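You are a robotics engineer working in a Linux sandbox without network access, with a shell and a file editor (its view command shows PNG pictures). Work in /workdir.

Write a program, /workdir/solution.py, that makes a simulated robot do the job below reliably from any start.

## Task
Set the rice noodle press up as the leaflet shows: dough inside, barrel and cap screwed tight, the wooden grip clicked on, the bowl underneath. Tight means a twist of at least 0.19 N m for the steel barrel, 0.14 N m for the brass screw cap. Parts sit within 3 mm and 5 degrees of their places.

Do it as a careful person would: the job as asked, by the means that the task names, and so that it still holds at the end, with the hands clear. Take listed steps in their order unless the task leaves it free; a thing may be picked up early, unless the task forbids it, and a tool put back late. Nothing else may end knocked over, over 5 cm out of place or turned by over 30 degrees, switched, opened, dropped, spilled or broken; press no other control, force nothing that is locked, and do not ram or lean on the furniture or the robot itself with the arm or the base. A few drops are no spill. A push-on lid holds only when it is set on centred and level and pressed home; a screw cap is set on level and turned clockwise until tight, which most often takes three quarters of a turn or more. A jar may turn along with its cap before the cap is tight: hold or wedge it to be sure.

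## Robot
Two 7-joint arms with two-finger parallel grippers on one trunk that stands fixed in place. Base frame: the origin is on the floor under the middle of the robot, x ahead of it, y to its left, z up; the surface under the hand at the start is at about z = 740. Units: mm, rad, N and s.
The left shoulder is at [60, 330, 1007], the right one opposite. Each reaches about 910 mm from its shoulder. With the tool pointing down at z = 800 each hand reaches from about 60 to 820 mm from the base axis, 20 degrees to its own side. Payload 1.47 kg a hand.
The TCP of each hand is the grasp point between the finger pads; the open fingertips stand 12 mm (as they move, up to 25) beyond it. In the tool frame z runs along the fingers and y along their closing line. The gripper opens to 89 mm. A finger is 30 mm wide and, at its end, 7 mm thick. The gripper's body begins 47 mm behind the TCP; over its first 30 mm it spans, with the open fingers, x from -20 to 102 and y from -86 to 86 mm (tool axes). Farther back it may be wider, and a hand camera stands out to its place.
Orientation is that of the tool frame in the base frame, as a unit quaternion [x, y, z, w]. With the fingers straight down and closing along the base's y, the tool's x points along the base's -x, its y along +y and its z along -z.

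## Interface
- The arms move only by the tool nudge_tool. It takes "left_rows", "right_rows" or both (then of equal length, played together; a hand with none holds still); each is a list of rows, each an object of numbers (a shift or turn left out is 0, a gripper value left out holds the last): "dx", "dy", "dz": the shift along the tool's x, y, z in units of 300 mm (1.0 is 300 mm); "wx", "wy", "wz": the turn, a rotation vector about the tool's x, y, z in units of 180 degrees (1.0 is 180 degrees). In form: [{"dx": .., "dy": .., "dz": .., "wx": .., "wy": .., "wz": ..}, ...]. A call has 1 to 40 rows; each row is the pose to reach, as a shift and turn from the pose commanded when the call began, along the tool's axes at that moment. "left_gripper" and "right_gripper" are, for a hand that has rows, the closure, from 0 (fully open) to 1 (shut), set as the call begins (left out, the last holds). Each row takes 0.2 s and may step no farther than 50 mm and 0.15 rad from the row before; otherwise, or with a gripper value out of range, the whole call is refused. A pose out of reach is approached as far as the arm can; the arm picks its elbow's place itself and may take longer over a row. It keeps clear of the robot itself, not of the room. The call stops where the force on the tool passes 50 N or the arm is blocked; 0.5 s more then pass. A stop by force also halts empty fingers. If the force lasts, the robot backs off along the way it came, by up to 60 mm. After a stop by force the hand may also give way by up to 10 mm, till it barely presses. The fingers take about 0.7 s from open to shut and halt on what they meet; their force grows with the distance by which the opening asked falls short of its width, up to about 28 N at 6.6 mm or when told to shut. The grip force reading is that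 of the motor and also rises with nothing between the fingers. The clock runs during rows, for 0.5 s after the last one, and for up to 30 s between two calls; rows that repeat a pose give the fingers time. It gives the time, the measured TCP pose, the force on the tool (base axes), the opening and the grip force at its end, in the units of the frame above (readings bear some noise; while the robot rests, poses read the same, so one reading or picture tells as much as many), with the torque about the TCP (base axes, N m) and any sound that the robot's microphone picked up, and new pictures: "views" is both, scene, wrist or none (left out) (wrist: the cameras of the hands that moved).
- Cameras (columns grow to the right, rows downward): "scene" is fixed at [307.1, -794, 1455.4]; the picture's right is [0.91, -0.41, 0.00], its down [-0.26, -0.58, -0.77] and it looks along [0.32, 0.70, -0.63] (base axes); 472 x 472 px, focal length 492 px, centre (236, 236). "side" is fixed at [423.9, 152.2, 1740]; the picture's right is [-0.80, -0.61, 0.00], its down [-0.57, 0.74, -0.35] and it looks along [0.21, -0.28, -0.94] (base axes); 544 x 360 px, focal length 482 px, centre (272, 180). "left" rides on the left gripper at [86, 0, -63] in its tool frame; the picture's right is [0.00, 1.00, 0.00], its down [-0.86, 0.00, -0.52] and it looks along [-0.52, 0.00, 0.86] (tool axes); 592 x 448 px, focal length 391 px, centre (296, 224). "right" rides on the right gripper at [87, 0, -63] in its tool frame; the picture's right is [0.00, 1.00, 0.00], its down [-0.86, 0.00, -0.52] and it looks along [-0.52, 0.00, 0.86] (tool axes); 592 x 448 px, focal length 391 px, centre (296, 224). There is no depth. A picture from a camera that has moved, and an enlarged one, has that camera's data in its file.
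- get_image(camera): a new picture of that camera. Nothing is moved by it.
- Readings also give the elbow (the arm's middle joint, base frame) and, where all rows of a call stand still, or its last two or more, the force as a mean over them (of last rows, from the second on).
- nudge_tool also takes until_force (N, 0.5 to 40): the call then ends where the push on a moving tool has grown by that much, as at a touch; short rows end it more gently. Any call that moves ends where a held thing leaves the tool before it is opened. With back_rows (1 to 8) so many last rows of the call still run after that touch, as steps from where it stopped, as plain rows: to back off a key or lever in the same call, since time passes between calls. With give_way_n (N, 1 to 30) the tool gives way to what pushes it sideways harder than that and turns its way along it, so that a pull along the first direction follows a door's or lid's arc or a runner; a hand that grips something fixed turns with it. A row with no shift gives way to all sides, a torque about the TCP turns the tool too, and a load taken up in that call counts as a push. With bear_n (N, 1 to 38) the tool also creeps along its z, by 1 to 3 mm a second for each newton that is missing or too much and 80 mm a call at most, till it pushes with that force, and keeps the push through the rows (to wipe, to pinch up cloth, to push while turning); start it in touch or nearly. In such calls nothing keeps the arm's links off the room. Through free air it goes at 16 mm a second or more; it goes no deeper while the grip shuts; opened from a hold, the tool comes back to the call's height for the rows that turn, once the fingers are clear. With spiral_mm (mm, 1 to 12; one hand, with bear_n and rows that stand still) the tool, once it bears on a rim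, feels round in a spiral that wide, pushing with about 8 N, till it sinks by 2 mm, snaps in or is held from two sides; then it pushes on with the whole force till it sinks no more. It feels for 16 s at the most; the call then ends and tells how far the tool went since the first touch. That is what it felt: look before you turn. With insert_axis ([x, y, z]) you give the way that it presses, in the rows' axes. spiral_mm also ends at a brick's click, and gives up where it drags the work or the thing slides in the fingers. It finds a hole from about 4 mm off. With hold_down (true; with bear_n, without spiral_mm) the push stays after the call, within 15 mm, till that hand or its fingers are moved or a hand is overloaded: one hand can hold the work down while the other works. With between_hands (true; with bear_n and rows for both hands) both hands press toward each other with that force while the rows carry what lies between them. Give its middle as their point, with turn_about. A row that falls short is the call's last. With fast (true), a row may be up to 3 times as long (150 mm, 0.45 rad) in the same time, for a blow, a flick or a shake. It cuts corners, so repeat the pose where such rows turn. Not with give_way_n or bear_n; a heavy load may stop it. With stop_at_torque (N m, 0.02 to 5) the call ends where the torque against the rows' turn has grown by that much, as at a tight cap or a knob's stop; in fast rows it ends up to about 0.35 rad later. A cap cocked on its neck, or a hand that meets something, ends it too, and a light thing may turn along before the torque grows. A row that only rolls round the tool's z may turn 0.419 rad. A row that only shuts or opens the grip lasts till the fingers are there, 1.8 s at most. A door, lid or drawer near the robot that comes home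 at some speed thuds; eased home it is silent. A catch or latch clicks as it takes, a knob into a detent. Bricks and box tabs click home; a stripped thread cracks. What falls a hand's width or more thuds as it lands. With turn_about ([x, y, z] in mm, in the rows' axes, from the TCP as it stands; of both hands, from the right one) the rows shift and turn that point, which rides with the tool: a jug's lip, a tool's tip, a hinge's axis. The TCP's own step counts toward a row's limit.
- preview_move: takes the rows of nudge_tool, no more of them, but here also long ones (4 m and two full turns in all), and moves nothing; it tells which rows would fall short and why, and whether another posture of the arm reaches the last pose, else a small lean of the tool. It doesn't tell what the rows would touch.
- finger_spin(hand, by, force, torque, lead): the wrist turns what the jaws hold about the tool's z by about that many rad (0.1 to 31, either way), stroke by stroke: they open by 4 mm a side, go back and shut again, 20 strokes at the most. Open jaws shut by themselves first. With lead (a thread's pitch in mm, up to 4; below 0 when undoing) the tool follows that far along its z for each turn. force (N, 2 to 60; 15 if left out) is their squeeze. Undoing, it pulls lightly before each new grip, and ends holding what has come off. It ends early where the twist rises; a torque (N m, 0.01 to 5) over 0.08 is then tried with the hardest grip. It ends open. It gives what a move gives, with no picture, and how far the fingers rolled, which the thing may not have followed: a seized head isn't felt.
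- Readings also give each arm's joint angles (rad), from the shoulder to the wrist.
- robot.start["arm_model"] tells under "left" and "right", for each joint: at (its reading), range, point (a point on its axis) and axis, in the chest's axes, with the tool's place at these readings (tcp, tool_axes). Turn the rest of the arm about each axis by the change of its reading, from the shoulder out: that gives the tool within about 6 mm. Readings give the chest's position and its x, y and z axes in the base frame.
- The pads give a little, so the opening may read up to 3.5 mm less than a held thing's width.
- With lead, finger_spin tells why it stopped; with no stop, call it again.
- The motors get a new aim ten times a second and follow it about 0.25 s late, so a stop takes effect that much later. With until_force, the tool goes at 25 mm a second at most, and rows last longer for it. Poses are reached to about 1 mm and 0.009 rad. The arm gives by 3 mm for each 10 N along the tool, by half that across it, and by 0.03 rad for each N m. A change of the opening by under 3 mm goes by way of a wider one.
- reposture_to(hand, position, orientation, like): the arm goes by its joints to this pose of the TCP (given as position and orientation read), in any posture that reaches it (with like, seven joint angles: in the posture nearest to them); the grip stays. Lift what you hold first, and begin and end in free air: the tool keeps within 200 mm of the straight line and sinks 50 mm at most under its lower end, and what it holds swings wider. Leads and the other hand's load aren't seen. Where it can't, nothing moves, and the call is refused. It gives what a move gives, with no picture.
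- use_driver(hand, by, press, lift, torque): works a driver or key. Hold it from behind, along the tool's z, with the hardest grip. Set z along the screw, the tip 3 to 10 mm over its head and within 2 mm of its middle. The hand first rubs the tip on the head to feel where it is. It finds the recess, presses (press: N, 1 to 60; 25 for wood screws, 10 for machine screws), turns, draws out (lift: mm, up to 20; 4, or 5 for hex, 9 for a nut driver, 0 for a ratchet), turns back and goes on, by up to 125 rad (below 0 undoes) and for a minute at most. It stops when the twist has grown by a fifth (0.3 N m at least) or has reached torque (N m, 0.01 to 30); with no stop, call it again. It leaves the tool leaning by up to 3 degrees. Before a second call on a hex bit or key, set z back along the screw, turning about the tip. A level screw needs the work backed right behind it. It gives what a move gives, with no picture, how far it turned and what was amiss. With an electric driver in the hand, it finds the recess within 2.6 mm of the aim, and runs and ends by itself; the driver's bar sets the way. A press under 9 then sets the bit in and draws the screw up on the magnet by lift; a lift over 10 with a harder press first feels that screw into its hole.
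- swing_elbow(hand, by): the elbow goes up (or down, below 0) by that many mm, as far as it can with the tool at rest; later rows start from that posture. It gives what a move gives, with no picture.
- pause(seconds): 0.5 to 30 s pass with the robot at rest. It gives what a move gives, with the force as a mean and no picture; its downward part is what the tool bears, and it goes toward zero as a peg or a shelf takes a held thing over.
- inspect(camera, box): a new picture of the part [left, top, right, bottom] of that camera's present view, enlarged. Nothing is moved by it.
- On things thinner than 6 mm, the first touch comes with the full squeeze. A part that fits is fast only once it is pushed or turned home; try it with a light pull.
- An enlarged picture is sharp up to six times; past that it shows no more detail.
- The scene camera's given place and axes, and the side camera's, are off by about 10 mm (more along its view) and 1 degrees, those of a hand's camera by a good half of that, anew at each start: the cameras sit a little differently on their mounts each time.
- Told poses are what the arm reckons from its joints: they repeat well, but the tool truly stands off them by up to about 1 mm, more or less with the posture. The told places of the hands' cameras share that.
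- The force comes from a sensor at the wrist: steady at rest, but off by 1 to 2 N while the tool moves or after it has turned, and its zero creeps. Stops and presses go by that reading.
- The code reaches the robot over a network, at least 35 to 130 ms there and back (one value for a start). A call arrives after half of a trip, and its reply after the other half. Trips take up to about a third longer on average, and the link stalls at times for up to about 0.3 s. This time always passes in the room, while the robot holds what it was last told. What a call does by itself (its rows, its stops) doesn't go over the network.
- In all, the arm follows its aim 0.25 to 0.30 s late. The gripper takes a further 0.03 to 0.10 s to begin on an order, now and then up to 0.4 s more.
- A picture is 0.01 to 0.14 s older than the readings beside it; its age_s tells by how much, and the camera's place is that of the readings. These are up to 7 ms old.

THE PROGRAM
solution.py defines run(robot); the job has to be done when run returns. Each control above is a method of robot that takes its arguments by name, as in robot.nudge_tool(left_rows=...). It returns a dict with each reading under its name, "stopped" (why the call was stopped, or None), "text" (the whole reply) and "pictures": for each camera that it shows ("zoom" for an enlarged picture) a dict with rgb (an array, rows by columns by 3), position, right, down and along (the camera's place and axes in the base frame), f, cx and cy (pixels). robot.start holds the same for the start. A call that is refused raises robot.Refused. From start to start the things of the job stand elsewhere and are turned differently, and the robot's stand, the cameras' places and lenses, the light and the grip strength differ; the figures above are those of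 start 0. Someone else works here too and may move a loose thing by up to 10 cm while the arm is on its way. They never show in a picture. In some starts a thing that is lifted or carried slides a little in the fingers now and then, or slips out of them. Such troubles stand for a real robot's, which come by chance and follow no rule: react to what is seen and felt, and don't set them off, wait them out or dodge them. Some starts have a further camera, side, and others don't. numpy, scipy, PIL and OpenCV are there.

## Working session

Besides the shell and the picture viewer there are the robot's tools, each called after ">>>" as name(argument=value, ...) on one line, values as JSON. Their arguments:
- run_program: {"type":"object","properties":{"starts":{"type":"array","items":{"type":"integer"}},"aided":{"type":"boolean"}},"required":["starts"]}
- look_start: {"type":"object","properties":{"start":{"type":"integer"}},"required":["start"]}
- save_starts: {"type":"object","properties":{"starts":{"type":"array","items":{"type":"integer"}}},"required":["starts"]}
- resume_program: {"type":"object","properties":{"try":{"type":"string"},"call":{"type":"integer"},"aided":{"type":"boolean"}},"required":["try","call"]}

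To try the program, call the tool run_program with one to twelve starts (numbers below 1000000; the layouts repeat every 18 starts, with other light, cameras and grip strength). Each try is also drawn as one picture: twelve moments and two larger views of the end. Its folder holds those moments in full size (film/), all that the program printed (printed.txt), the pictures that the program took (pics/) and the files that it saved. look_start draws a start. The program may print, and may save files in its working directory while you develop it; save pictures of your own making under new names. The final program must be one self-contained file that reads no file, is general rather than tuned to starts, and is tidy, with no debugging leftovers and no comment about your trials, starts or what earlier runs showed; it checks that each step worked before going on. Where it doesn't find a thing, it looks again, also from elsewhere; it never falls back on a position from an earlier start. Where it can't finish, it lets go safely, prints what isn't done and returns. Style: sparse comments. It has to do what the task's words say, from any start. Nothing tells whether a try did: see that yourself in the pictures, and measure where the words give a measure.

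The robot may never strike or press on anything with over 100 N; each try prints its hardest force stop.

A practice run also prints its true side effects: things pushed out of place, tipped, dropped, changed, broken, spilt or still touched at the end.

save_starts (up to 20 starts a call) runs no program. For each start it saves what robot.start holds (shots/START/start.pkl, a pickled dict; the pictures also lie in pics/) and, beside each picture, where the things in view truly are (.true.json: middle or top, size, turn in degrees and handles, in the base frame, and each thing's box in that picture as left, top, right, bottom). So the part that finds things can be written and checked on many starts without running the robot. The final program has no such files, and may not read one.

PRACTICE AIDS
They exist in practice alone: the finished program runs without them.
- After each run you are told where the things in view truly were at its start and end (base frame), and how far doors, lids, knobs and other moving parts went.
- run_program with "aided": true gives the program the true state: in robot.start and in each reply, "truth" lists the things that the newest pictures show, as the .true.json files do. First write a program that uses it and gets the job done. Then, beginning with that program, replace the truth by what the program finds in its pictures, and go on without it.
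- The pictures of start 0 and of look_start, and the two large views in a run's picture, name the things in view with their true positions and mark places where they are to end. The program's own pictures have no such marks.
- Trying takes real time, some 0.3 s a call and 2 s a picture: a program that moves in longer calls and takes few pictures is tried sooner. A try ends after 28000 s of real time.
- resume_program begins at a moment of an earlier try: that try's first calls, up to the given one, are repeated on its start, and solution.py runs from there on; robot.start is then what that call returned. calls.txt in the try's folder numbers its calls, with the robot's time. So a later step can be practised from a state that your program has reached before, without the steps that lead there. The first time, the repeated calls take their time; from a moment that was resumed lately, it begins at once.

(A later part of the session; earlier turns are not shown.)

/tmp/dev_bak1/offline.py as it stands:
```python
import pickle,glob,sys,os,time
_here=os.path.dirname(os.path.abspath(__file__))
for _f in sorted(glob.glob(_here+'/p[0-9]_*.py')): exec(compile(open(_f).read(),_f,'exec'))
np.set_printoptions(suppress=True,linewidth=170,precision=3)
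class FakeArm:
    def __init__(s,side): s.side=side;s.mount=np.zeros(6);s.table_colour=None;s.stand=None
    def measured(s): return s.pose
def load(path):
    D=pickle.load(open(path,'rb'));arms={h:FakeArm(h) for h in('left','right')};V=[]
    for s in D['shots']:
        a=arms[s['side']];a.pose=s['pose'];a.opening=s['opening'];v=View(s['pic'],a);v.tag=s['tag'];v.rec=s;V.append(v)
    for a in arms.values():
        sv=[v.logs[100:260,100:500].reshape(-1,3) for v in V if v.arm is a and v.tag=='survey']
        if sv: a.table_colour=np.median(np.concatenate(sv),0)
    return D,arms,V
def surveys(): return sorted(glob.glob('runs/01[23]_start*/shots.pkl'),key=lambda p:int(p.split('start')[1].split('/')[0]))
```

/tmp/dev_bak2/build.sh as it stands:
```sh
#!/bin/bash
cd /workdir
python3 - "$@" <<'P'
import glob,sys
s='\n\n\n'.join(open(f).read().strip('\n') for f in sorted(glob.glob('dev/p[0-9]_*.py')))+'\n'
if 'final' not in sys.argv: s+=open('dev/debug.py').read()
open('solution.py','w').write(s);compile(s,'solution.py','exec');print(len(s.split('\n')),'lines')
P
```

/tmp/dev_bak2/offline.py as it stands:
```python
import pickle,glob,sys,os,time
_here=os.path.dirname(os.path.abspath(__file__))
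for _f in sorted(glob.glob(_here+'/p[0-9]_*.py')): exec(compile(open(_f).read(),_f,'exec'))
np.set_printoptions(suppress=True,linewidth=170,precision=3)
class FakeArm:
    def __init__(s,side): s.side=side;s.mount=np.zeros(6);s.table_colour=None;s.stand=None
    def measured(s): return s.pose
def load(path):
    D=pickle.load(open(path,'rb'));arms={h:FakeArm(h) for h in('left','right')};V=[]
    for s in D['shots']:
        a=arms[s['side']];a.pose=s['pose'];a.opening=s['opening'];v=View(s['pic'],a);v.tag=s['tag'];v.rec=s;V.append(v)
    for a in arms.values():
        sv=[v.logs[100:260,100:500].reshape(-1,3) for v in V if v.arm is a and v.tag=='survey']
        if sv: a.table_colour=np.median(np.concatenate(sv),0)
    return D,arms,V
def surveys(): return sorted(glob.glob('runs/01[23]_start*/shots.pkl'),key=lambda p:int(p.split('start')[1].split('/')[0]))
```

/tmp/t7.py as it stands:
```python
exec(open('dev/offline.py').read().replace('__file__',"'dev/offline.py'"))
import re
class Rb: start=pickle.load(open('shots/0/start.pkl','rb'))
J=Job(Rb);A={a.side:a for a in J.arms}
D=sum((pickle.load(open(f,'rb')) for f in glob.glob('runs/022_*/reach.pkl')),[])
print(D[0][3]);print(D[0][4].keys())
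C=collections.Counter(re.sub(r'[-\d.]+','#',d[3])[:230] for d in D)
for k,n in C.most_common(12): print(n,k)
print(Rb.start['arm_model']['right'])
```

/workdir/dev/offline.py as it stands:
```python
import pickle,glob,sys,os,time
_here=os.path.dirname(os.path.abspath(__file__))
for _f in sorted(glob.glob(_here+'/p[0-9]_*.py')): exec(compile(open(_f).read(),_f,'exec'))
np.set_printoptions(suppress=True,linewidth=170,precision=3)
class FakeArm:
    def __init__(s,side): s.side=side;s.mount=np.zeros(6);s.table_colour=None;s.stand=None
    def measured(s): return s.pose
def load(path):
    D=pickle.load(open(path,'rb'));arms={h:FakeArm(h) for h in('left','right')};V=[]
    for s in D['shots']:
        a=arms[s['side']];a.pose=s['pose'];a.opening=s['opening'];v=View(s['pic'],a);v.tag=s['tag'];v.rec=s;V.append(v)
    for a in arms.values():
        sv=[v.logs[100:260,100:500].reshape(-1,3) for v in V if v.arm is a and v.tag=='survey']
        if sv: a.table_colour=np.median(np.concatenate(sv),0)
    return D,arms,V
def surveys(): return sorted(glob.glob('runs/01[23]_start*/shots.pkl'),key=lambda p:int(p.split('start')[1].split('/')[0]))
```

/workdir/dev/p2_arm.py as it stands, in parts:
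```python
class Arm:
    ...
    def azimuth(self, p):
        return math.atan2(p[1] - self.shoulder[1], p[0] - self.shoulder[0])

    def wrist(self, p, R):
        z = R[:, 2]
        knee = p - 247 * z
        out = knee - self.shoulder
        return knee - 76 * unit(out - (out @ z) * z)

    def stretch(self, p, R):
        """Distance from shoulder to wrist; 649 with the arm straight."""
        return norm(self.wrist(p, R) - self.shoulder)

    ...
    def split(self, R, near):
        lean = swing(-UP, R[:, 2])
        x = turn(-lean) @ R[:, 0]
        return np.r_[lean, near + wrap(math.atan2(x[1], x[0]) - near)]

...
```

```bash
cd /workdir; cat >> /tmp/t7.py <<'E'
print()
def feat(a,p,R):
    w=a.wrist(p,R);return (-a.sign*a.azimuth(w),a.stretch(p,R),w[2],math.acos(-R[2,2]),a.sign*(a.split(R,a.azimuth(p))[3]-a.azimuth(p)))
for d in D:
    if 'short' in d[3]: print(d[0][0],d[1].round(),'across %.2f str %.0f wz %.0f lean %.2f roll %.2f'%feat(A[d[0]],d[1],d[2]),d[3][d[3].index('('):][:60].replace('(1 is at the shoulder)',''))
F=np.array([feat(A[d[0]],d[1],d[2]) for d in D]);bad=np.array(['short' in d[3] for d in D])
for lo in np.arange(0.2,1.3,0.1):
    m=(F[:,0]>=lo)&(F[:,0]<lo+.1);print('%.1f'%lo,m.sum(),bad[m].sum())
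# joint 1 in real moves
rows=[]
for path in glob.glob('runs/02[1]_*/rec.pkl')+glob.glob('runs/01[6-9]_*/rec.pkl'):
    try: r=pickle.load(open(path,'rb'))
    except Exception: continue
    for v in r['views']:
        a=A[v['side']];rows.append((*feat(a,*v['tool']),*(v['q']*[-a.sign,1,1,1,1,1,1])))
rows=np.array(rows)
for lo in np.arange(0.0,1.0,0.1):
    m=(rows[:,0]>=lo)&(rows[:,0]<lo+.1)
    if m.any(): print('%.1f'%lo,m.sum(),'j1',np.percentile(rows[m,5],[0,50,90,100]).round(2),'j3',np.percentile(abs(rows[m,7]),[50,90,100]).round(2))
E
python3 /tmp/t7.py | tail -45
```

```text
every row is in reach
dict_keys(['stopped', 'every row is in reach'])
1382 every row is in reach
6 left hand would fall short: row #, # (row #: joint # at its end (# is at the shoulder); short by # mm and # rad; another posture of the arm reaches the last pose)
4 right hand would fall short: row #, # (row #: joint # at its end (# is at the shoulder); short by # mm and # rad; another posture of the arm reaches the last pose)
2 left hand would fall short: row #, # (row #: the arm is stretched; short by # mm and # rad; another posture of the arm reaches the last pose)
1 right hand would fall short: row #, #, # (row #: joint #, # at its end (# is at the shoulder); short by # mm and # rad; another posture of the arm reaches the last pose)
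1 right hand would fall short: row #, # (row #: joint #, # at its end (# is at the shoulder); short by # mm and # rad; another posture of the arm reaches the last pose)
1 right hand would fall short: row # (row #: joint # at its end (# is at the shoulder); short by # mm and # rad; another posture of the arm reaches the last pose)
1 left hand would fall short: row #, #, # (row #: joint # at its end (# is at the shoulder); short by # mm and # rad; another posture of the arm reaches the last pose)
1 left hand would fall short: row # (row #: the arm is stretched; short by # mm and # rad; another posture of the arm reaches the last pose)
1 right hand would fall short: row #, #, # (row #: joint # at its end (# is at the shoulder); short by # mm and # rad; another posture of the arm reaches the last pose)
{'at': [1.34425, -0.67858, -0.71454, 2.0087, -0.42673, 1.67011, -2.437], 'range': [[-3.05433, 3.05433], [-2.02458, 2.05949], [-3.05433, 3.05433], [-0.05236, 3.15905], [-3.05433, 3.05433], [-1.65806, 3.10669], [-3.05433, 3.05433]], 'point': [[60.0, -330.0, 0.0], [60.0, -330.0, 0.0], [18.7, -509.2, 228.1], [59.1, -486.9, 253.0], [334.1, -294.9, 357.2], [334.1, -294.9, 357.2], [392.0, -245.7, 260.2]], 'axis': [[0.0, 0.0, 1.0], [-0.9744, 0.2246, 0.0], [-0.141, -0.6117, 0.7784], [-0.6215, 0.6668, 0.4114], [0.7577, 0.645, 0.0993], [-0.6481, 0.7615, -0.0005], [0.0003, -0.0003, -1.0]], 'slides': [False, False, False, False, False, False, False], 'tcp': [392.1, -245.7, 110.4], 'tool_axes': [[-1.0, -0.0005, -0.0003], [-0.0005, 1.0, -0.0003], [0.0003, -0.0003, -1.0]]}

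r [468. 151. 751.] across 1.03 str 476 wz 933 lean 0.63 roll -1.96 (row 8: joint 7 at its end ; short by 
l [477.  10. 750.] across 0.64 str 535 wz 1008 lean 0.33 roll -2.12 (row 8: joint 7 at its end ; short by 
l [ 411. -221.  763.] across 0.75 str 545 wz 942 lean 0.77 roll -1.76 (row 8: the arm is stretched; short by 30.0 mm and 1.885 rad
l [517. -19. 760.] across 0.82 str 608 wz 997 lean 0.59 roll -2.21 (row 8: joint 7 at its end ; short by 
r [416.  79. 770.] across 1.01 str 560 wz 1014 lean 0.50 roll -2.26 (row 7: joint 2, 7 at its end ; short 
l [ 512. -241.  799.] across 0.93 str 631 wz 1037 lean 0.12 roll -2.02 (row 8: joint 7 at its end ; short by 
r [456. -61. 975.] across 0.53 str 477 wz 1226 lean 0.14 roll -2.10 (row 8: joint 7 at its end ; short by 
l [424. -39. 962.] across 0.90 str 546 wz 1215 lean 0.32 roll -1.99 (row 8: joint 7 at its end ; short by 
l [424. -53. 751.] across 0.84 str 534 wz 1009 lean 0.32 roll -1.94 (row 8: joint 7 at its end ; short by 
r [468. -42. 951.] across 0.93 str 581 wz 1138 lean 0.87 roll -2.16 (row 8: joint 2, 7 at its end ; short 
r [511.  74. 764.] across 0.79 str 407 wz 911 lean 0.70 roll -2.24 (row 8: joint 7 at its end ; short by 
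l [ 412. -168.  931.] across 0.65 str 617 wz 1113 lean 0.82 roll -2.27 (row 7: joint 7 at its end ; short by 
r [453. 142. 762.] across 0.75 str 438 wz 932 lean 0.65 roll -1.96 (row 8: joint 7 at its end ; short by 
l [ 636. -141.  967.] across 0.53 str 551 wz 1098 lean 0.83 roll -2.28 (row 8: the arm is stretched; short by 41.0 mm and 2.74 rad;
l [447.  26. 907.] across 0.61 str 464 wz 1159 lean 0.13 roll -2.05 (row 8: joint 7 at its end ; short by 
l [ 503. -305.  789.] across 0.88 str 632 wz 998 lean 0.39 roll -1.95 (row 8: the arm is stretched; short by 56.0 mm and 3.107 rad
r [446. 116. 775.] across 0.79 str 536 wz 1025 lean 0.18 roll -1.98 (row 8: joint 7 at its end ; short by 
r [408. 224. 987.] across 0.78 str 605 wz 1188 lean 0.59 roll -2.16 (row 7: joint 7 at its end ; short by 
0.2 88 0
0.3 86 0
0.4 96 0
0.5 83 2
0.6 72 3
0.7 81 5
0.8 64 4
0.9 46 2
1.0 29 2
1.1 10 0
1.2 11 0Traceback (most recent call last):
  File "/tmp/t7.py", line 24, in <module>
    a=A[v['side']];rows.append((*feat(a,*v['tool']),*(v['q']*[-a.sign,1,1,1,1,1,1])))
                                 ~~~~^^^^^^^^^^^^^^
  File "/tmp/t7.py", line 12, in feat
    w=a.wrist(p,R);return (-a.sign*a.azimuth(w),a.stretch(p,R),w[2],math.acos(-R[2,2]),a.sign*(a.split(R,a.azimuth(p))[3]-a.azimuth(p)))
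                                                                    ~~~~~~~~~^^^^^^^^^
ValueError: math domain error
```

```bash
cd /workdir; python3 - <<'P'
import pickle,glob
r=pickle.load(open('runs/021_start2/rec.pkl','rb'))
for c in r['calls']:
    if 52<=c[0]<=64 or 120<=c[0]<=152: print(c[0],c[1],[l.split(':')[1] for l in c[3].split('\n') if l.startswith(('right_position','right_joint a'))])
for f in sorted(glob.glob('runs/021_*/rec.pkl')):
    r=pickle.load(open(f,'rb'))
    for c in r['calls']:
        for l in c[3].split('\n'):
            if 'out of reach' in l: print(f[9:16],c[0],l[:170].replace('approached as far as the arm can','').replace('(1 is at the shoulder)',''))
P
grep -v 'onward\|fit regauge' runs/021_start5/log.txt | cut -c1-190 | awk '$1>=93 && $1<=157'
```

```text
52 nudge_tool [' [341.3, -479.9, 1060.1]', ' [0.534, -1.0, -0.634, 2.396, -0.63, 1.466, 0.569]']
53 reposture_to [' [341.2, -480.0, 1060.1]', ' [0.534, -1.0, -0.634, 2.396, -0.63, 1.466, 0.569]']
54 nudge_tool [' [847.9, -310.0, 931.5]', ' [2.461, -1.047, -2.194, 1.384, -0.998, 0.291, 0.218]']
55 nudge_tool [' [909.9, -288.4, 818.8]', ' [2.714, -1.478, -2.204, 0.904, -1.03, 0.194, -0.049]']
56 inspect []
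57 nudge_tool [' [909.7, -289.2, 820.2]', ' [2.71, -1.473, -2.204, 0.909, -1.03, 0.194, -0.047]']
58 nudge_tool [' [909.4, -289.3, 777.3]', ' [2.747, -1.578, -2.189, 0.822, -1.023, 0.168, -0.113]']
59 nudge_tool [' [909.9, -288.4, 773.7]', ' [2.756, -1.592, -2.183, 0.805, -1.019, 0.169, -0.127]']
60 nudge_tool [' [909.4, -289.2, 773.7]', ' [2.752, -1.59, -2.183, 0.808, -1.019, 0.168, -0.126]']
61 nudge_tool [' [909.6, -289.3, 772.9]', ' [2.754, -1.593, -2.183, 0.806, -1.019, 0.168, -0.129]']
62 get_image []
63 nudge_tool [' [909.6, -289.2, 772.9]', ' [2.754, -1.593, -2.183, 0.806, -1.019, 0.168, -0.127]']
64 nudge_tool [' [495.5, 55.1, 836.3]', ' [3.044, -0.845, -2.089, 2.346, 0.569, -0.878, -0.974]']
120 get_image []
121 nudge_tool [' [340.7, -479.3, 1059.7]', ' [-1.005, -0.789, 0.353, 2.435, 0.319, 1.278, -0.339]']
122 nudge_tool [' [702.2, -644.0, 819.2]', ' [-0.974, 0.845, 0.574, 1.628, -2.484, 0.314, 2.131]']
123 inspect []
124 nudge_tool [' [702.5, -643.1, 819.3]', ' [-0.972, 0.843, 0.574, 1.63, -2.48, 0.314, 2.129]']
125 nudge_tool [' [702.1, -643.6, 774.7]', ' [-0.986, 0.953, 0.602, 1.606, -2.595, 0.379, 2.178]']
126 nudge_tool [' [702.1, -643.5, 770.8]', ' [-0.986, 0.962, 0.604, 1.602, -2.602, 0.382, 2.18]']
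127 get_image []
128 nudge_tool [' [702.1, -643.5, 770.9]', ' [-0.986, 0.962, 0.604, 1.602, -2.602, 0.382, 2.18]']
129 nudge_tool [' [468.4, -430.6, 792.2]', ' [-0.55, 0.487, 0.562, 2.03, -0.682, 1.264, -0.361]']
130 nudge_tool [' [468.3, -431.4, 773.6]', ' [-0.565, 0.536, 0.574, 2.032, -0.728, 1.241, -0.328]']
131 nudge_tool [' [468.2, -431.4, 773.5]', ' [-0.565, 0.536, 0.574, 2.032, -0.728, 1.241, -0.328]']
132 nudge_tool [' [468.1, -431.6, 835.3]', ' [-0.59, 0.396, 0.611, 2.023, -0.632, 1.332, -0.426]']
133 nudge_tool [' [434.0, -486.5, 932.2]', ' [-0.836, -0.264, 0.422, 2.421, 0.147, 0.871, 1.22]']
134 nudge_tool [' [433.5, -487.4, 932.3]', ' [-0.84, -0.262, 0.421, 2.419, 0.152, 0.873, 1.246]']
135 get_image []
136 nudge_tool [' [495.0, -449.6, 936.7]', ' [-0.625, -0.101, 0.349, 2.264, 0.045, 0.876, -0.031]']
137 get_image []
138 nudge_tool [' [461.1, -385.3, 931.4]', ' [-0.454, -0.253, 0.312, 2.426, 0.082, 0.862, -1.429]']
139 get_image []
140 nudge_tool [' [460.8, -440.2, 941.0]', ' [-0.702, -0.375, 0.429, 2.56, 0.264, 0.639, -0.201]']
141 get_image []
142 nudge_tool [' [439.4, -448.1, 827.7]', ' [-0.489, 0.234, -0.312, 2.478, 1.312, 1.225, -2.679]']
143 inspect []
144 nudge_tool [' [439.3, -447.9, 827.8]', ' [-0.489, 0.234, -0.312, 2.478, 1.312, 1.223, -2.677]']
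145 nudge_tool [' [439.6, -447.7, 770.0]', ' [-0.508, 0.429, -0.281, 2.424, 1.405, 1.227, -2.826]']
146 nudge_tool [' [439.3, -447.6, 766.1]', ' [-0.51, 0.443, -0.279, 2.421, 1.41, 1.227, -2.836]']
147 get_image []
148 nudge_tool [' [439.0, -447.6, 766.2]', ' [-0.51, 0.44, -0.278, 2.428, 1.421, 1.223, -2.841]']
149 nudge_tool [' [462.0, -422.5, 795.7]', ' [0.009, 0.536, -0.389, 1.881, 0.374, 1.372, 0.12]']
150 nudge_tool [' [462.6, -421.3, 775.9]', ' [0.003, 0.578, -0.377, 1.883, 0.391, 1.333, 0.108]']
151 nudge_tool [' [462.6, -421.2, 775.9]', ' [0.003, 0.576, -0.377, 1.883, 0.391, 1.333, 0.108]']
152 nudge_tool [' [461.8, -421.7, 825.3]', ' [0.012, 0.478, -0.394, 1.871, 0.349, 1.429, 0.147]']
start2/ 65 right hand out of reach, : row 3 (row 3: joint 1 at its end ; short by 18.0 mm and 0.0 rad)
start2/ 69 right hand out of reach, : row 4 (row 4: joint 1 at its end ; short by 29.0 mm and 0.052 rad)
start2/ 71 right hand out of reach, : row 20 (row 20: joint 7 at its end ; short by 22.0 mm and 0.017 rad)
start2/ 75 right hand out of reach, : row 12 (row 12: the arm is stretched; short by 4.0 mm and 0.07 rad)
  93  228.9      fit seated disc s=0.96 m=70 foot [650.5   0.3 825. ] d [0. 0. 0.] da 0.000 lean 0.0 | err [0.5 0.3 0. ] prior [0.5 0.3 0. ] tilt 0
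  93  228.9    < seated True 
  93  228.9  > fit_part barrel
  93  228.9    > ready barrel
  93  228.9    > pick plan(L hold(barrel 0.16 o65) yaw 0.0 cost 0.1 -> barrel[650.5   0.3 857. ]^0 s0.00 m0)
  97  239.8      fit verify barrel s=0.81 m=102 foot [695.7 341.6 740. ] d [-1.2  0.6  0. ] da 0.000 lean 0.0 | err [-0.3  2.6  0.5] prior [0.9 1.9 0.5] tilt 0
 101  245.1      fit verify barrel s=0.73 m=89 foot [694.6 341.5 740. ] d [-1.1 -0.1  0. ] da 0.000 lean 0.0 | err [-1.4  2.5  0.5] prior [-0.3  2.6  0.5] tilt 0
 102  246.9    > insert L -0.52
 106  256.3      stop: row 15 (left hand): touch  [648.5, 2.9, 916.8] [-0.7, 0.1, -2.7] 49.2
 108  257.6    > screw barrel
 110  319.6      spin ['fingers rolled: 12.444', 'strokes: 7', 'stopped: the twist at the wrist rose to the torque asked for']
 111  320.7    < screw True 
 111  320.7  > seated dough
 113  323.8  < seated False 
 113  323.8  NEGATIVE False
 113  323.8  > fit_part dough
 113  323.8    > ready dough
 113  323.8    > pick plan(L hold(dough 0.24 o51) yaw -0.3 cost 0.2 -> dough[650.7   1.6 937. ]^0 s0.00 m0)
 115  327.4      fit verify dough s=0.90 m=47 foot [750.9 113.  740. ] d [-0.9  0.3  0. ] da 0.000 lean 0.0 | err [-0.1  2.   0.5] prior [0.8 1.7 0.5] tilt 0
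 120  332.9      fit verify dough s=0.92 m=40 foot [750.8 113.3 740. ] d [-0.1  0.3  0. ] da 0.000 lean 0.0 | err [-0.2  2.3  0.5] prior [-0.1  2.   0.5] tilt 0
 121  334.4    > insert L -0.52
 128  346.2    > seated dough
 130  348.4    < seated True 
 130  348.4  > seated plunger
 134  356.4    fit seated rod s=0.30 m=1 foot [650.7   1.6 932. ] d [0. 0. 1.] da 0.000 lean 0.0 
 134  356.4  < seated True 
 134  356.4  NEGATIVE True
 134  356.4  > fit_part plunger
 134  356.4    > ready plunger
 134  356.4    > pick plan(L hold(plunger 0.40 o20) yaw -1.7 cost 7.5 -> plunger[650.7   1.6 937. ]^0 s0.00 m0)
 136  363.0      fit verify plunger s=0.77 m=61 foot [712.5  22.  740. ] d [0.5 2.  0. ] da 0.000 lean 0.0 | err [1.5 3.  0.5] prior [1.  1.  0.5] tilt 0
 140  368.2      fit verify plunger s=0.77 m=49 foot [711.9  22.  740. ] d [-0.6  0.   0. ] da 0.000 lean 0.0 | err [0.9 3.  0.5] prior [1.5 3.  0.5] tilt 0
 141  369.4    > insert L -0.52
 147  381.4      stop: row 12 (left hand): touch  [642.6, 6.0, 990.4] [0.0, 0.4, -0.9] 12.0
 149  400.6      spiral ['the left tool went since the first touch: [-1.6, -1.8, -0.8]']
 151  402.3    > seated plunger
 157  420.5      fit seated rod s=0.35 m=1 foot [650.7   1.6 934. ] d [0. 0. 3.] da 0.000 lean 0.0 
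 157  420.5    < seated False 
 157  420.5  ! fit_part the plunger is not seated
 157  420.5  > seated plunger
```

```bash
cd /workdir/dev; ls -la; wc -l p*.py; cat build.sh; cat p1_base.py p2_arm.py
```

```text
total 184
drwxr-xr-x 2 agent agent  4096 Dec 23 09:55 .
drwxr-xr-x 8 agent agent  4096 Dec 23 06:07 ..
-rw-r--r-- 1 agent agent  2779 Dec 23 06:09 ba0.py
-rw-r--r-- 1 agent agent  2922 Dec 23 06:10 ba1.py
-rwxr-xr-x 1 agent agent   464 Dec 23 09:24 build.sh
-rw-r--r-- 1 agent agent  5676 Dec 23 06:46 cal.pkl
-rw-r--r-- 1 agent agent   645 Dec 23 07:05 collect.py
-rw-r--r-- 1 agent agent  5101 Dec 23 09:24 debug.py
-rw-r--r-- 1 agent agent  2126 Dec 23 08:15 e_drop.py
-rw-r--r-- 1 agent agent  1819 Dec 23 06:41 e_survey.py
-rw-r--r-- 1 agent agent   768 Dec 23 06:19 h1.py
-rw-r--r-- 1 agent agent   735 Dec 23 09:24 inject.py
-rw-r--r-- 1 agent agent  2469 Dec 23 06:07 lib0.py
-rw-r--r-- 1 agent agent  3324 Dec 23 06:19 lib1.py
-rw-r--r-- 1 agent agent   518 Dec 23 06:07 mont.py
-rw-r--r-- 1 agent agent   950 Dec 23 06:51 offline.py
-rw-r--r-- 1 agent agent  1378 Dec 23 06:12 ortho.py
-rw-r--r-- 1 agent agent  2145 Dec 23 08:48 p1_base.py
-rw-r--r-- 1 agent agent  8215 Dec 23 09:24 p2_arm.py
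-rw-r--r-- 1 agent agent  7860 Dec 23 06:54 p3_view.py
-rw-r--r-- 1 agent agent 14994 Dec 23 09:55 p4_things.py
-rw-r--r-- 1 agent agent 14841 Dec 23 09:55 p5_room.py
-rw-r--r-- 1 agent agent 22487 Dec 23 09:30 p6_job.py
-rw-r--r-- 1 agent agent  1785 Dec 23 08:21 rv.py
-rw-r--r-- 1 agent agent   660 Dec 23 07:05 show.py
-rw-r--r-- 1 agent agent  1579 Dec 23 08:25 t_drop.py
-rw-r--r-- 1 agent agent  1454 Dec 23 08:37 t_fits.py
-rw-r--r-- 1 agent agent   280 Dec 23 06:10 x0.npy
-rw-r--r-- 1 agent agent  1157 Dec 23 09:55 x_reach.py
-rw-r--r-- 1 agent agent   245 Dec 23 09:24 x_seated.py
   87 p1_base.py
  196 p2_arm.py
  164 p3_view.py
  302 p4_things.py
  283 p5_room.py
  482 p6_job.py
 1514 total
#!/bin/bash
# build.sh [final] [extra.py ...] [python statement ...]
cd /workdir
python3 - "$@" <<'P'
import glob,sys
s='\n\n\n'.join(open(f).read().strip('\n') for f in sorted(glob.glob('dev/p[0-9]_*.py')))+'\n'
if 'final' not in sys.argv:
    s+=open('dev/debug.py').read()
    for a in sys.argv[1:]: s+=(open('dev/'+a).read() if a.endswith('.py') else a)+'\n'
open('solution.py','w').write(s);compile(s,'solution.py','exec');print(len(s.split('\n')),'lines')
P
"""Assembles the rice noodle press in the leaflet's order. Units: mm, rad, N."""
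import collections
import contextlib
import functools
import itertools
import math
from dataclasses import dataclass, replace

import cv2
import numpy as np
from scipy.ndimage import gaussian_filter1d, maximum_filter, maximum_filter1d
from scipy.optimize import least_squares
from scipy.spatial.transform import Rotation

TABLE = 740.0
UP = np.array([0.0, 0.0, 1.0])
FLIP = np.diag([1.0, -1.0, -1.0])
OPEN = 88.7
LONGEST = 632.0
MOST_LEAN = 1.1
FELL_SHORT = 'fell short'
CAMERA_AT = np.array([86.5, 0.0, -63.3])
CAMERA_ALONG = np.array([-0.517, 0.0, 0.856])
CAMERA_PITCH = 0.543

# The stand in its own frame: x across the bridge, y along it.
BRIDGE = (33.9, 82.85)
BRIDGE_TOP, BRIDGE_UNDER, COLLAR_TOP = TABLE + 85, TABLE + 75.4, TABLE + 93
OUTLET = 15.0


class Trouble(Exception):
    """A step did not work out as meant."""


def norm(v):
    return float(np.linalg.norm(v))


def unit(v):
    return v / np.maximum(np.linalg.norm(v, axis=-1, keepdims=True), 1e-9)


def turn(v):
    return Rotation.from_rotvec(v).as_matrix()


def turn_z(a):
    c, s = math.cos(a), math.sin(a)
    return np.array([[c, -s, 0], [s, c, 0], [0, 0, 1.0]])


def heading(a):
    return np.stack([np.cos(a), np.sin(a), np.zeros_like(a)], -1)


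def wrap(a):
    return (a + math.pi) % (2 * math.pi) - math.pi


def angle(a, b):
    return math.atan2(norm(np.cross(a, b)), float(a @ b))


def swing(a, b):
    """Rotation vector of the shortest turn from direction a to b."""
    return unit(np.cross(a, b)) * angle(a, b)


def attitude(yaw, tilt=0.0, roll=0.0):
    """Fingers down and tilted toward yaw; without roll the camera is on that side."""
    return turn_z(yaw) @ turn([0, -tilt, 0]) @ FLIP @ turn_z(roll)


def ramp(x, zero, one):
    return np.clip((x - zero) / (one - zero), 0, 1)


def lattice(*axes):
    return np.stack(np.meshgrid(*axes, indexing='ij'), -1).reshape(-1, len(axes)).astype(float)


def fingertip(width):
    """How far the fingertips stand beyond the TCP; they ride on 55 mm links."""
    return math.sqrt(55 ** 2 - (width / 2 - 8.9) ** 2) - 30.0


class Arm:
    """One arm, with an estimate of the pose that it was last told."""

    def __init__(self, robot, side):
        self.robot, self.side = robot, side
        self.sign = 1 if side == 'left' else -1
        self.shoulder = np.array([60.0, 330.0 * self.sign, 1007.0])
        self.reply = robot.start
        self.p, self.R = self.measured()
        self.mount = np.zeros(6)
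        self.table_colour = None
        self.stand = None
        self.hold = None
        self.origin = None
        self.sounds = []

    def read(self, name):
        return np.array(self.reply[f'{self.side}_{name}'], float)

    def measured(self):
        return self.read('position'), Rotation.from_quat(self.read('orientation')).as_matrix()

    @property
    def opening(self):
        return float(self.read('opening'))

    @property
    def empty(self):
        return self.opening < 1.5

    def is_at(self, p, R):
        here, axes = self.measured()
        return norm(here - p) < 6 and Rotation.from_matrix(axes.T @ R).magnitude() < 0.04

    def twisted(self):
        """Whether the elbow has swung far out or the wrist has turned over."""
        joints = self.read('joint angles')
        return abs(joints[2]) > 0.9 or abs(joints[4]) > 1.3 or joints[5] < 0

    def azimuth(self, p):
        return math.atan2(p[1] - self.shoulder[1], p[0] - self.shoulder[0])

    def wrist(self, p, R):
        z = R[:, 2]
        knee = p - 247 * z
        out = knee - self.shoulder
        return knee - 76 * unit(out - (out @ z) * z)

    def stretch(self, p, R):
        """Distance from shoulder to wrist; 649 with the arm straight."""
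        return norm(self.wrist(p, R) - self.shoulder)

    def effort(self, p, R):
        """How awkward the pose is for the arm; infinite if it will not do."""
        lean = math.acos(min(-R[2, 2], 1))
        if lean > MOST_LEAN:
            return math.inf
        wrist = self.wrist(p, R)
        stretch, roll = norm(wrist - self.shoulder), abs(self.split(R, self.azimuth(p))[3] - self.azimuth(p))
        if not 290 < stretch < LONGEST or wrist[0] < 190 or roll > 2.3:
            return math.inf
        return (max(stretch - 590, 0) / 30) ** 2 + (roll / 1.5) ** 2 + lean ** 2

    def within_reach(self, p, R):
        """The pose, leaned about the fingertips if the arm is too short for it."""
        tips, axis = p + 20 * R[:, 2], np.cross(heading(self.azimuth(p)), UP)
        for _ in range(60):
            if self.stretch(p, R) <= LONGEST + 5:
                break
            R = turn(axis * 0.015) @ R
            p = tips - 20 * R[:, 2]
        return p, R

    def split(self, R, near):
        lean = swing(-UP, R[:, 2])
        x = turn(-lean) @ R[:, 0]
        return np.r_[lean, near + wrap(math.atan2(x[1], x[0]) - near)]

    def blend(self, p, R):
        """Attitudes on the way to R, turning the way that the last joint has room for."""
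        a = self.split(self.R, self.azimuth(self.p) + self.sign * self.read('joint angles')[6])
        b = self.split(R, self.azimuth(p))

        def at(s):
            c = a + (b - a) * s
            return turn(c[:3]) @ turn_z(c[3]) @ FLIP
        return at, norm(b - a)

    def note(self, reply):
        self.reply = reply
        if reply.get('heard'):
            self.sounds.append(str(reply['heard']))
        return reply

    def play(self, poses, width=None, **options):
        """Runs the poses as rows; returns why it stopped, or None."""
        rows = []
        for p, R in poses:
            step = np.r_[self.R.T @ (p - self.p) / 300, Rotation.from_matrix(self.R.T @ R).as_rotvec() / math.pi]
            rows.append(dict(zip(('dx', 'dy', 'dz', 'wx', 'wy', 'wz'), step.tolist())))
        options[f'{self.side}_rows'] = rows
        if width is not None:
            options[f'{self.side}_gripper'] = float(np.clip(1 - width / OPEN, 0, 1))
        stopped = self.note(self.robot.nudge_tool(**options))['stopped']
        p, R = self.measured()
        start, goal, aim = self.p, *poses[-1]
        way = goal - start
        off = Rotation.from_matrix(R @ aim.T).as_rotvec()
        if 'bear_n' in options or 'give_way_n' in options or norm(off) > 0.04:
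            self.p, self.R = p, R
        elif stopped and 'until_force' in options:
            self.p, self.R = start + way * ((p - start) @ way) / max(way @ way, 1e-6), aim
        elif stopped:
            self.p, self.R = p, aim
        else:
            trust = min(1.0, norm(way) / 120)
            self.p, self.R = goal + (p - goal) * trust, turn(off * 0.4 * trust) @ aim
        return stopped

    def follow(self, poses, width=None, **options):
        while poses:
            count = 1
            while (count < min(40, len(poses)) and norm(poses[count][0] - self.p) < 560
                   and np.trace(self.R.T @ poses[count][1]) > -0.7):
                count += 1
            stopped = self.play(poses[:count], width, **options)
            if stopped:
                return stopped
            goal, poses = poses[count - 1], poses[count:]
            if poses and norm(goal[0] - self.p) > 8:
                return FELL_SHORT
        return None

    def through(self, corners, step=30.0, width=None, rest=0, **options):
        """Moves through the poses, starting and ending gently."""
        corners = [(self.p, self.R)] + corners
        legs = [(a, b[0] - a[0], Rotation.from_matrix(a[1].T @ b[1]).as_rotvec()) for a, b in zip(corners, corners[1:])]
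        ends = np.cumsum([0] + [max(norm(shift) / step, norm(w) / 0.1, 1e-6) for _, shift, w in legs])
        paces = np.ones(math.ceil(ends[-1]))
        if step > 10 and len(paces) > 1:
            paces = np.r_[0.35, 0.7, paces[2:], 0.7, 0.35]
        poses = []
        for s in np.interp(np.cumsum(paces) / paces.sum() * ends[-1], ends, np.arange(len(ends))):
            k = min(int(s), len(legs) - 1)
            (p, R), shift, w = legs[k]
            poses.append(self.within_reach(p + shift * (s - k), R @ turn(w * (s - k))))
        return self.follow(poses + poses[-1:] * rest, width, **options)

    def line(self, p, R=None, **options):
        return self.through([(p, self.R if R is None else R)], **options)

    def settle(self, p, R=None):
        """Goes to a nearby pose and trims away what the readings show to be left."""
        self.line(p, R, step=12, rest=1)
        for _ in range(2):
            miss = p - self.measured()[0]
            if norm(miss) < 0.6:
                break
            self.line(self.p + miss * 0.8, rest=1)
        self.p = (self.p + p) / 2

    def feel(self, p, R=None, force=4.0, step=2.0):
        """Moves until a touch; returns whether there was one."""
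        return bool(self.line(p, R, step=step, until_force=force))

    def grip(self, width):
        self.play([(self.p, self.R)], width)
        return self.opening

    def spin(self, **options):
        reply = self.note(self.robot.finger_spin(hand=self.side, force=22, **options))
        self.p, self.R = self.measured()
        return reply

    def look(self, point=None, radius=None):
        """A picture of the hand's camera, enlarged round the point if one is given."""
        if point is None:
            return View(self.robot.get_image(camera=self.side)['pictures'][self.side], self)
        whole = self.robot.start['pictures'][self.side]
        p, R = self.measured()
        axes = np.column_stack([[0, 1, 0], np.cross(CAMERA_ALONG, [0, 1, 0]), CAMERA_ALONG])
        d = turn(self.mount[3:]).T @ (axes.T @ (R.T @ (point - p) - CAMERA_AT) - self.mount[:3])
        size = np.array(whole['rgb'].shape[1::-1], float)
        half = size / 2 * np.clip(2 * radius * whole['f'] / max(d[2], 1) / size[1], 0.2, 1)
        middle = np.clip(size / 2 + whole['f'] * d[:2] / max(d[2], 1), half, size - half)
        box = np.r_[middle - half, middle + half].round().astype(int).tolist()
        return View(self.robot.inspect(camera=self.side, box=box)['pictures']['zoom'], self)

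    def aim(self, point, distance, R):
        """The TCP's place from which the camera looks at the point."""
        return point - R @ (CAMERA_AT + distance * CAMERA_ALONG)

    def carried(self):
        return self.hold.thing(*self.measured())
```

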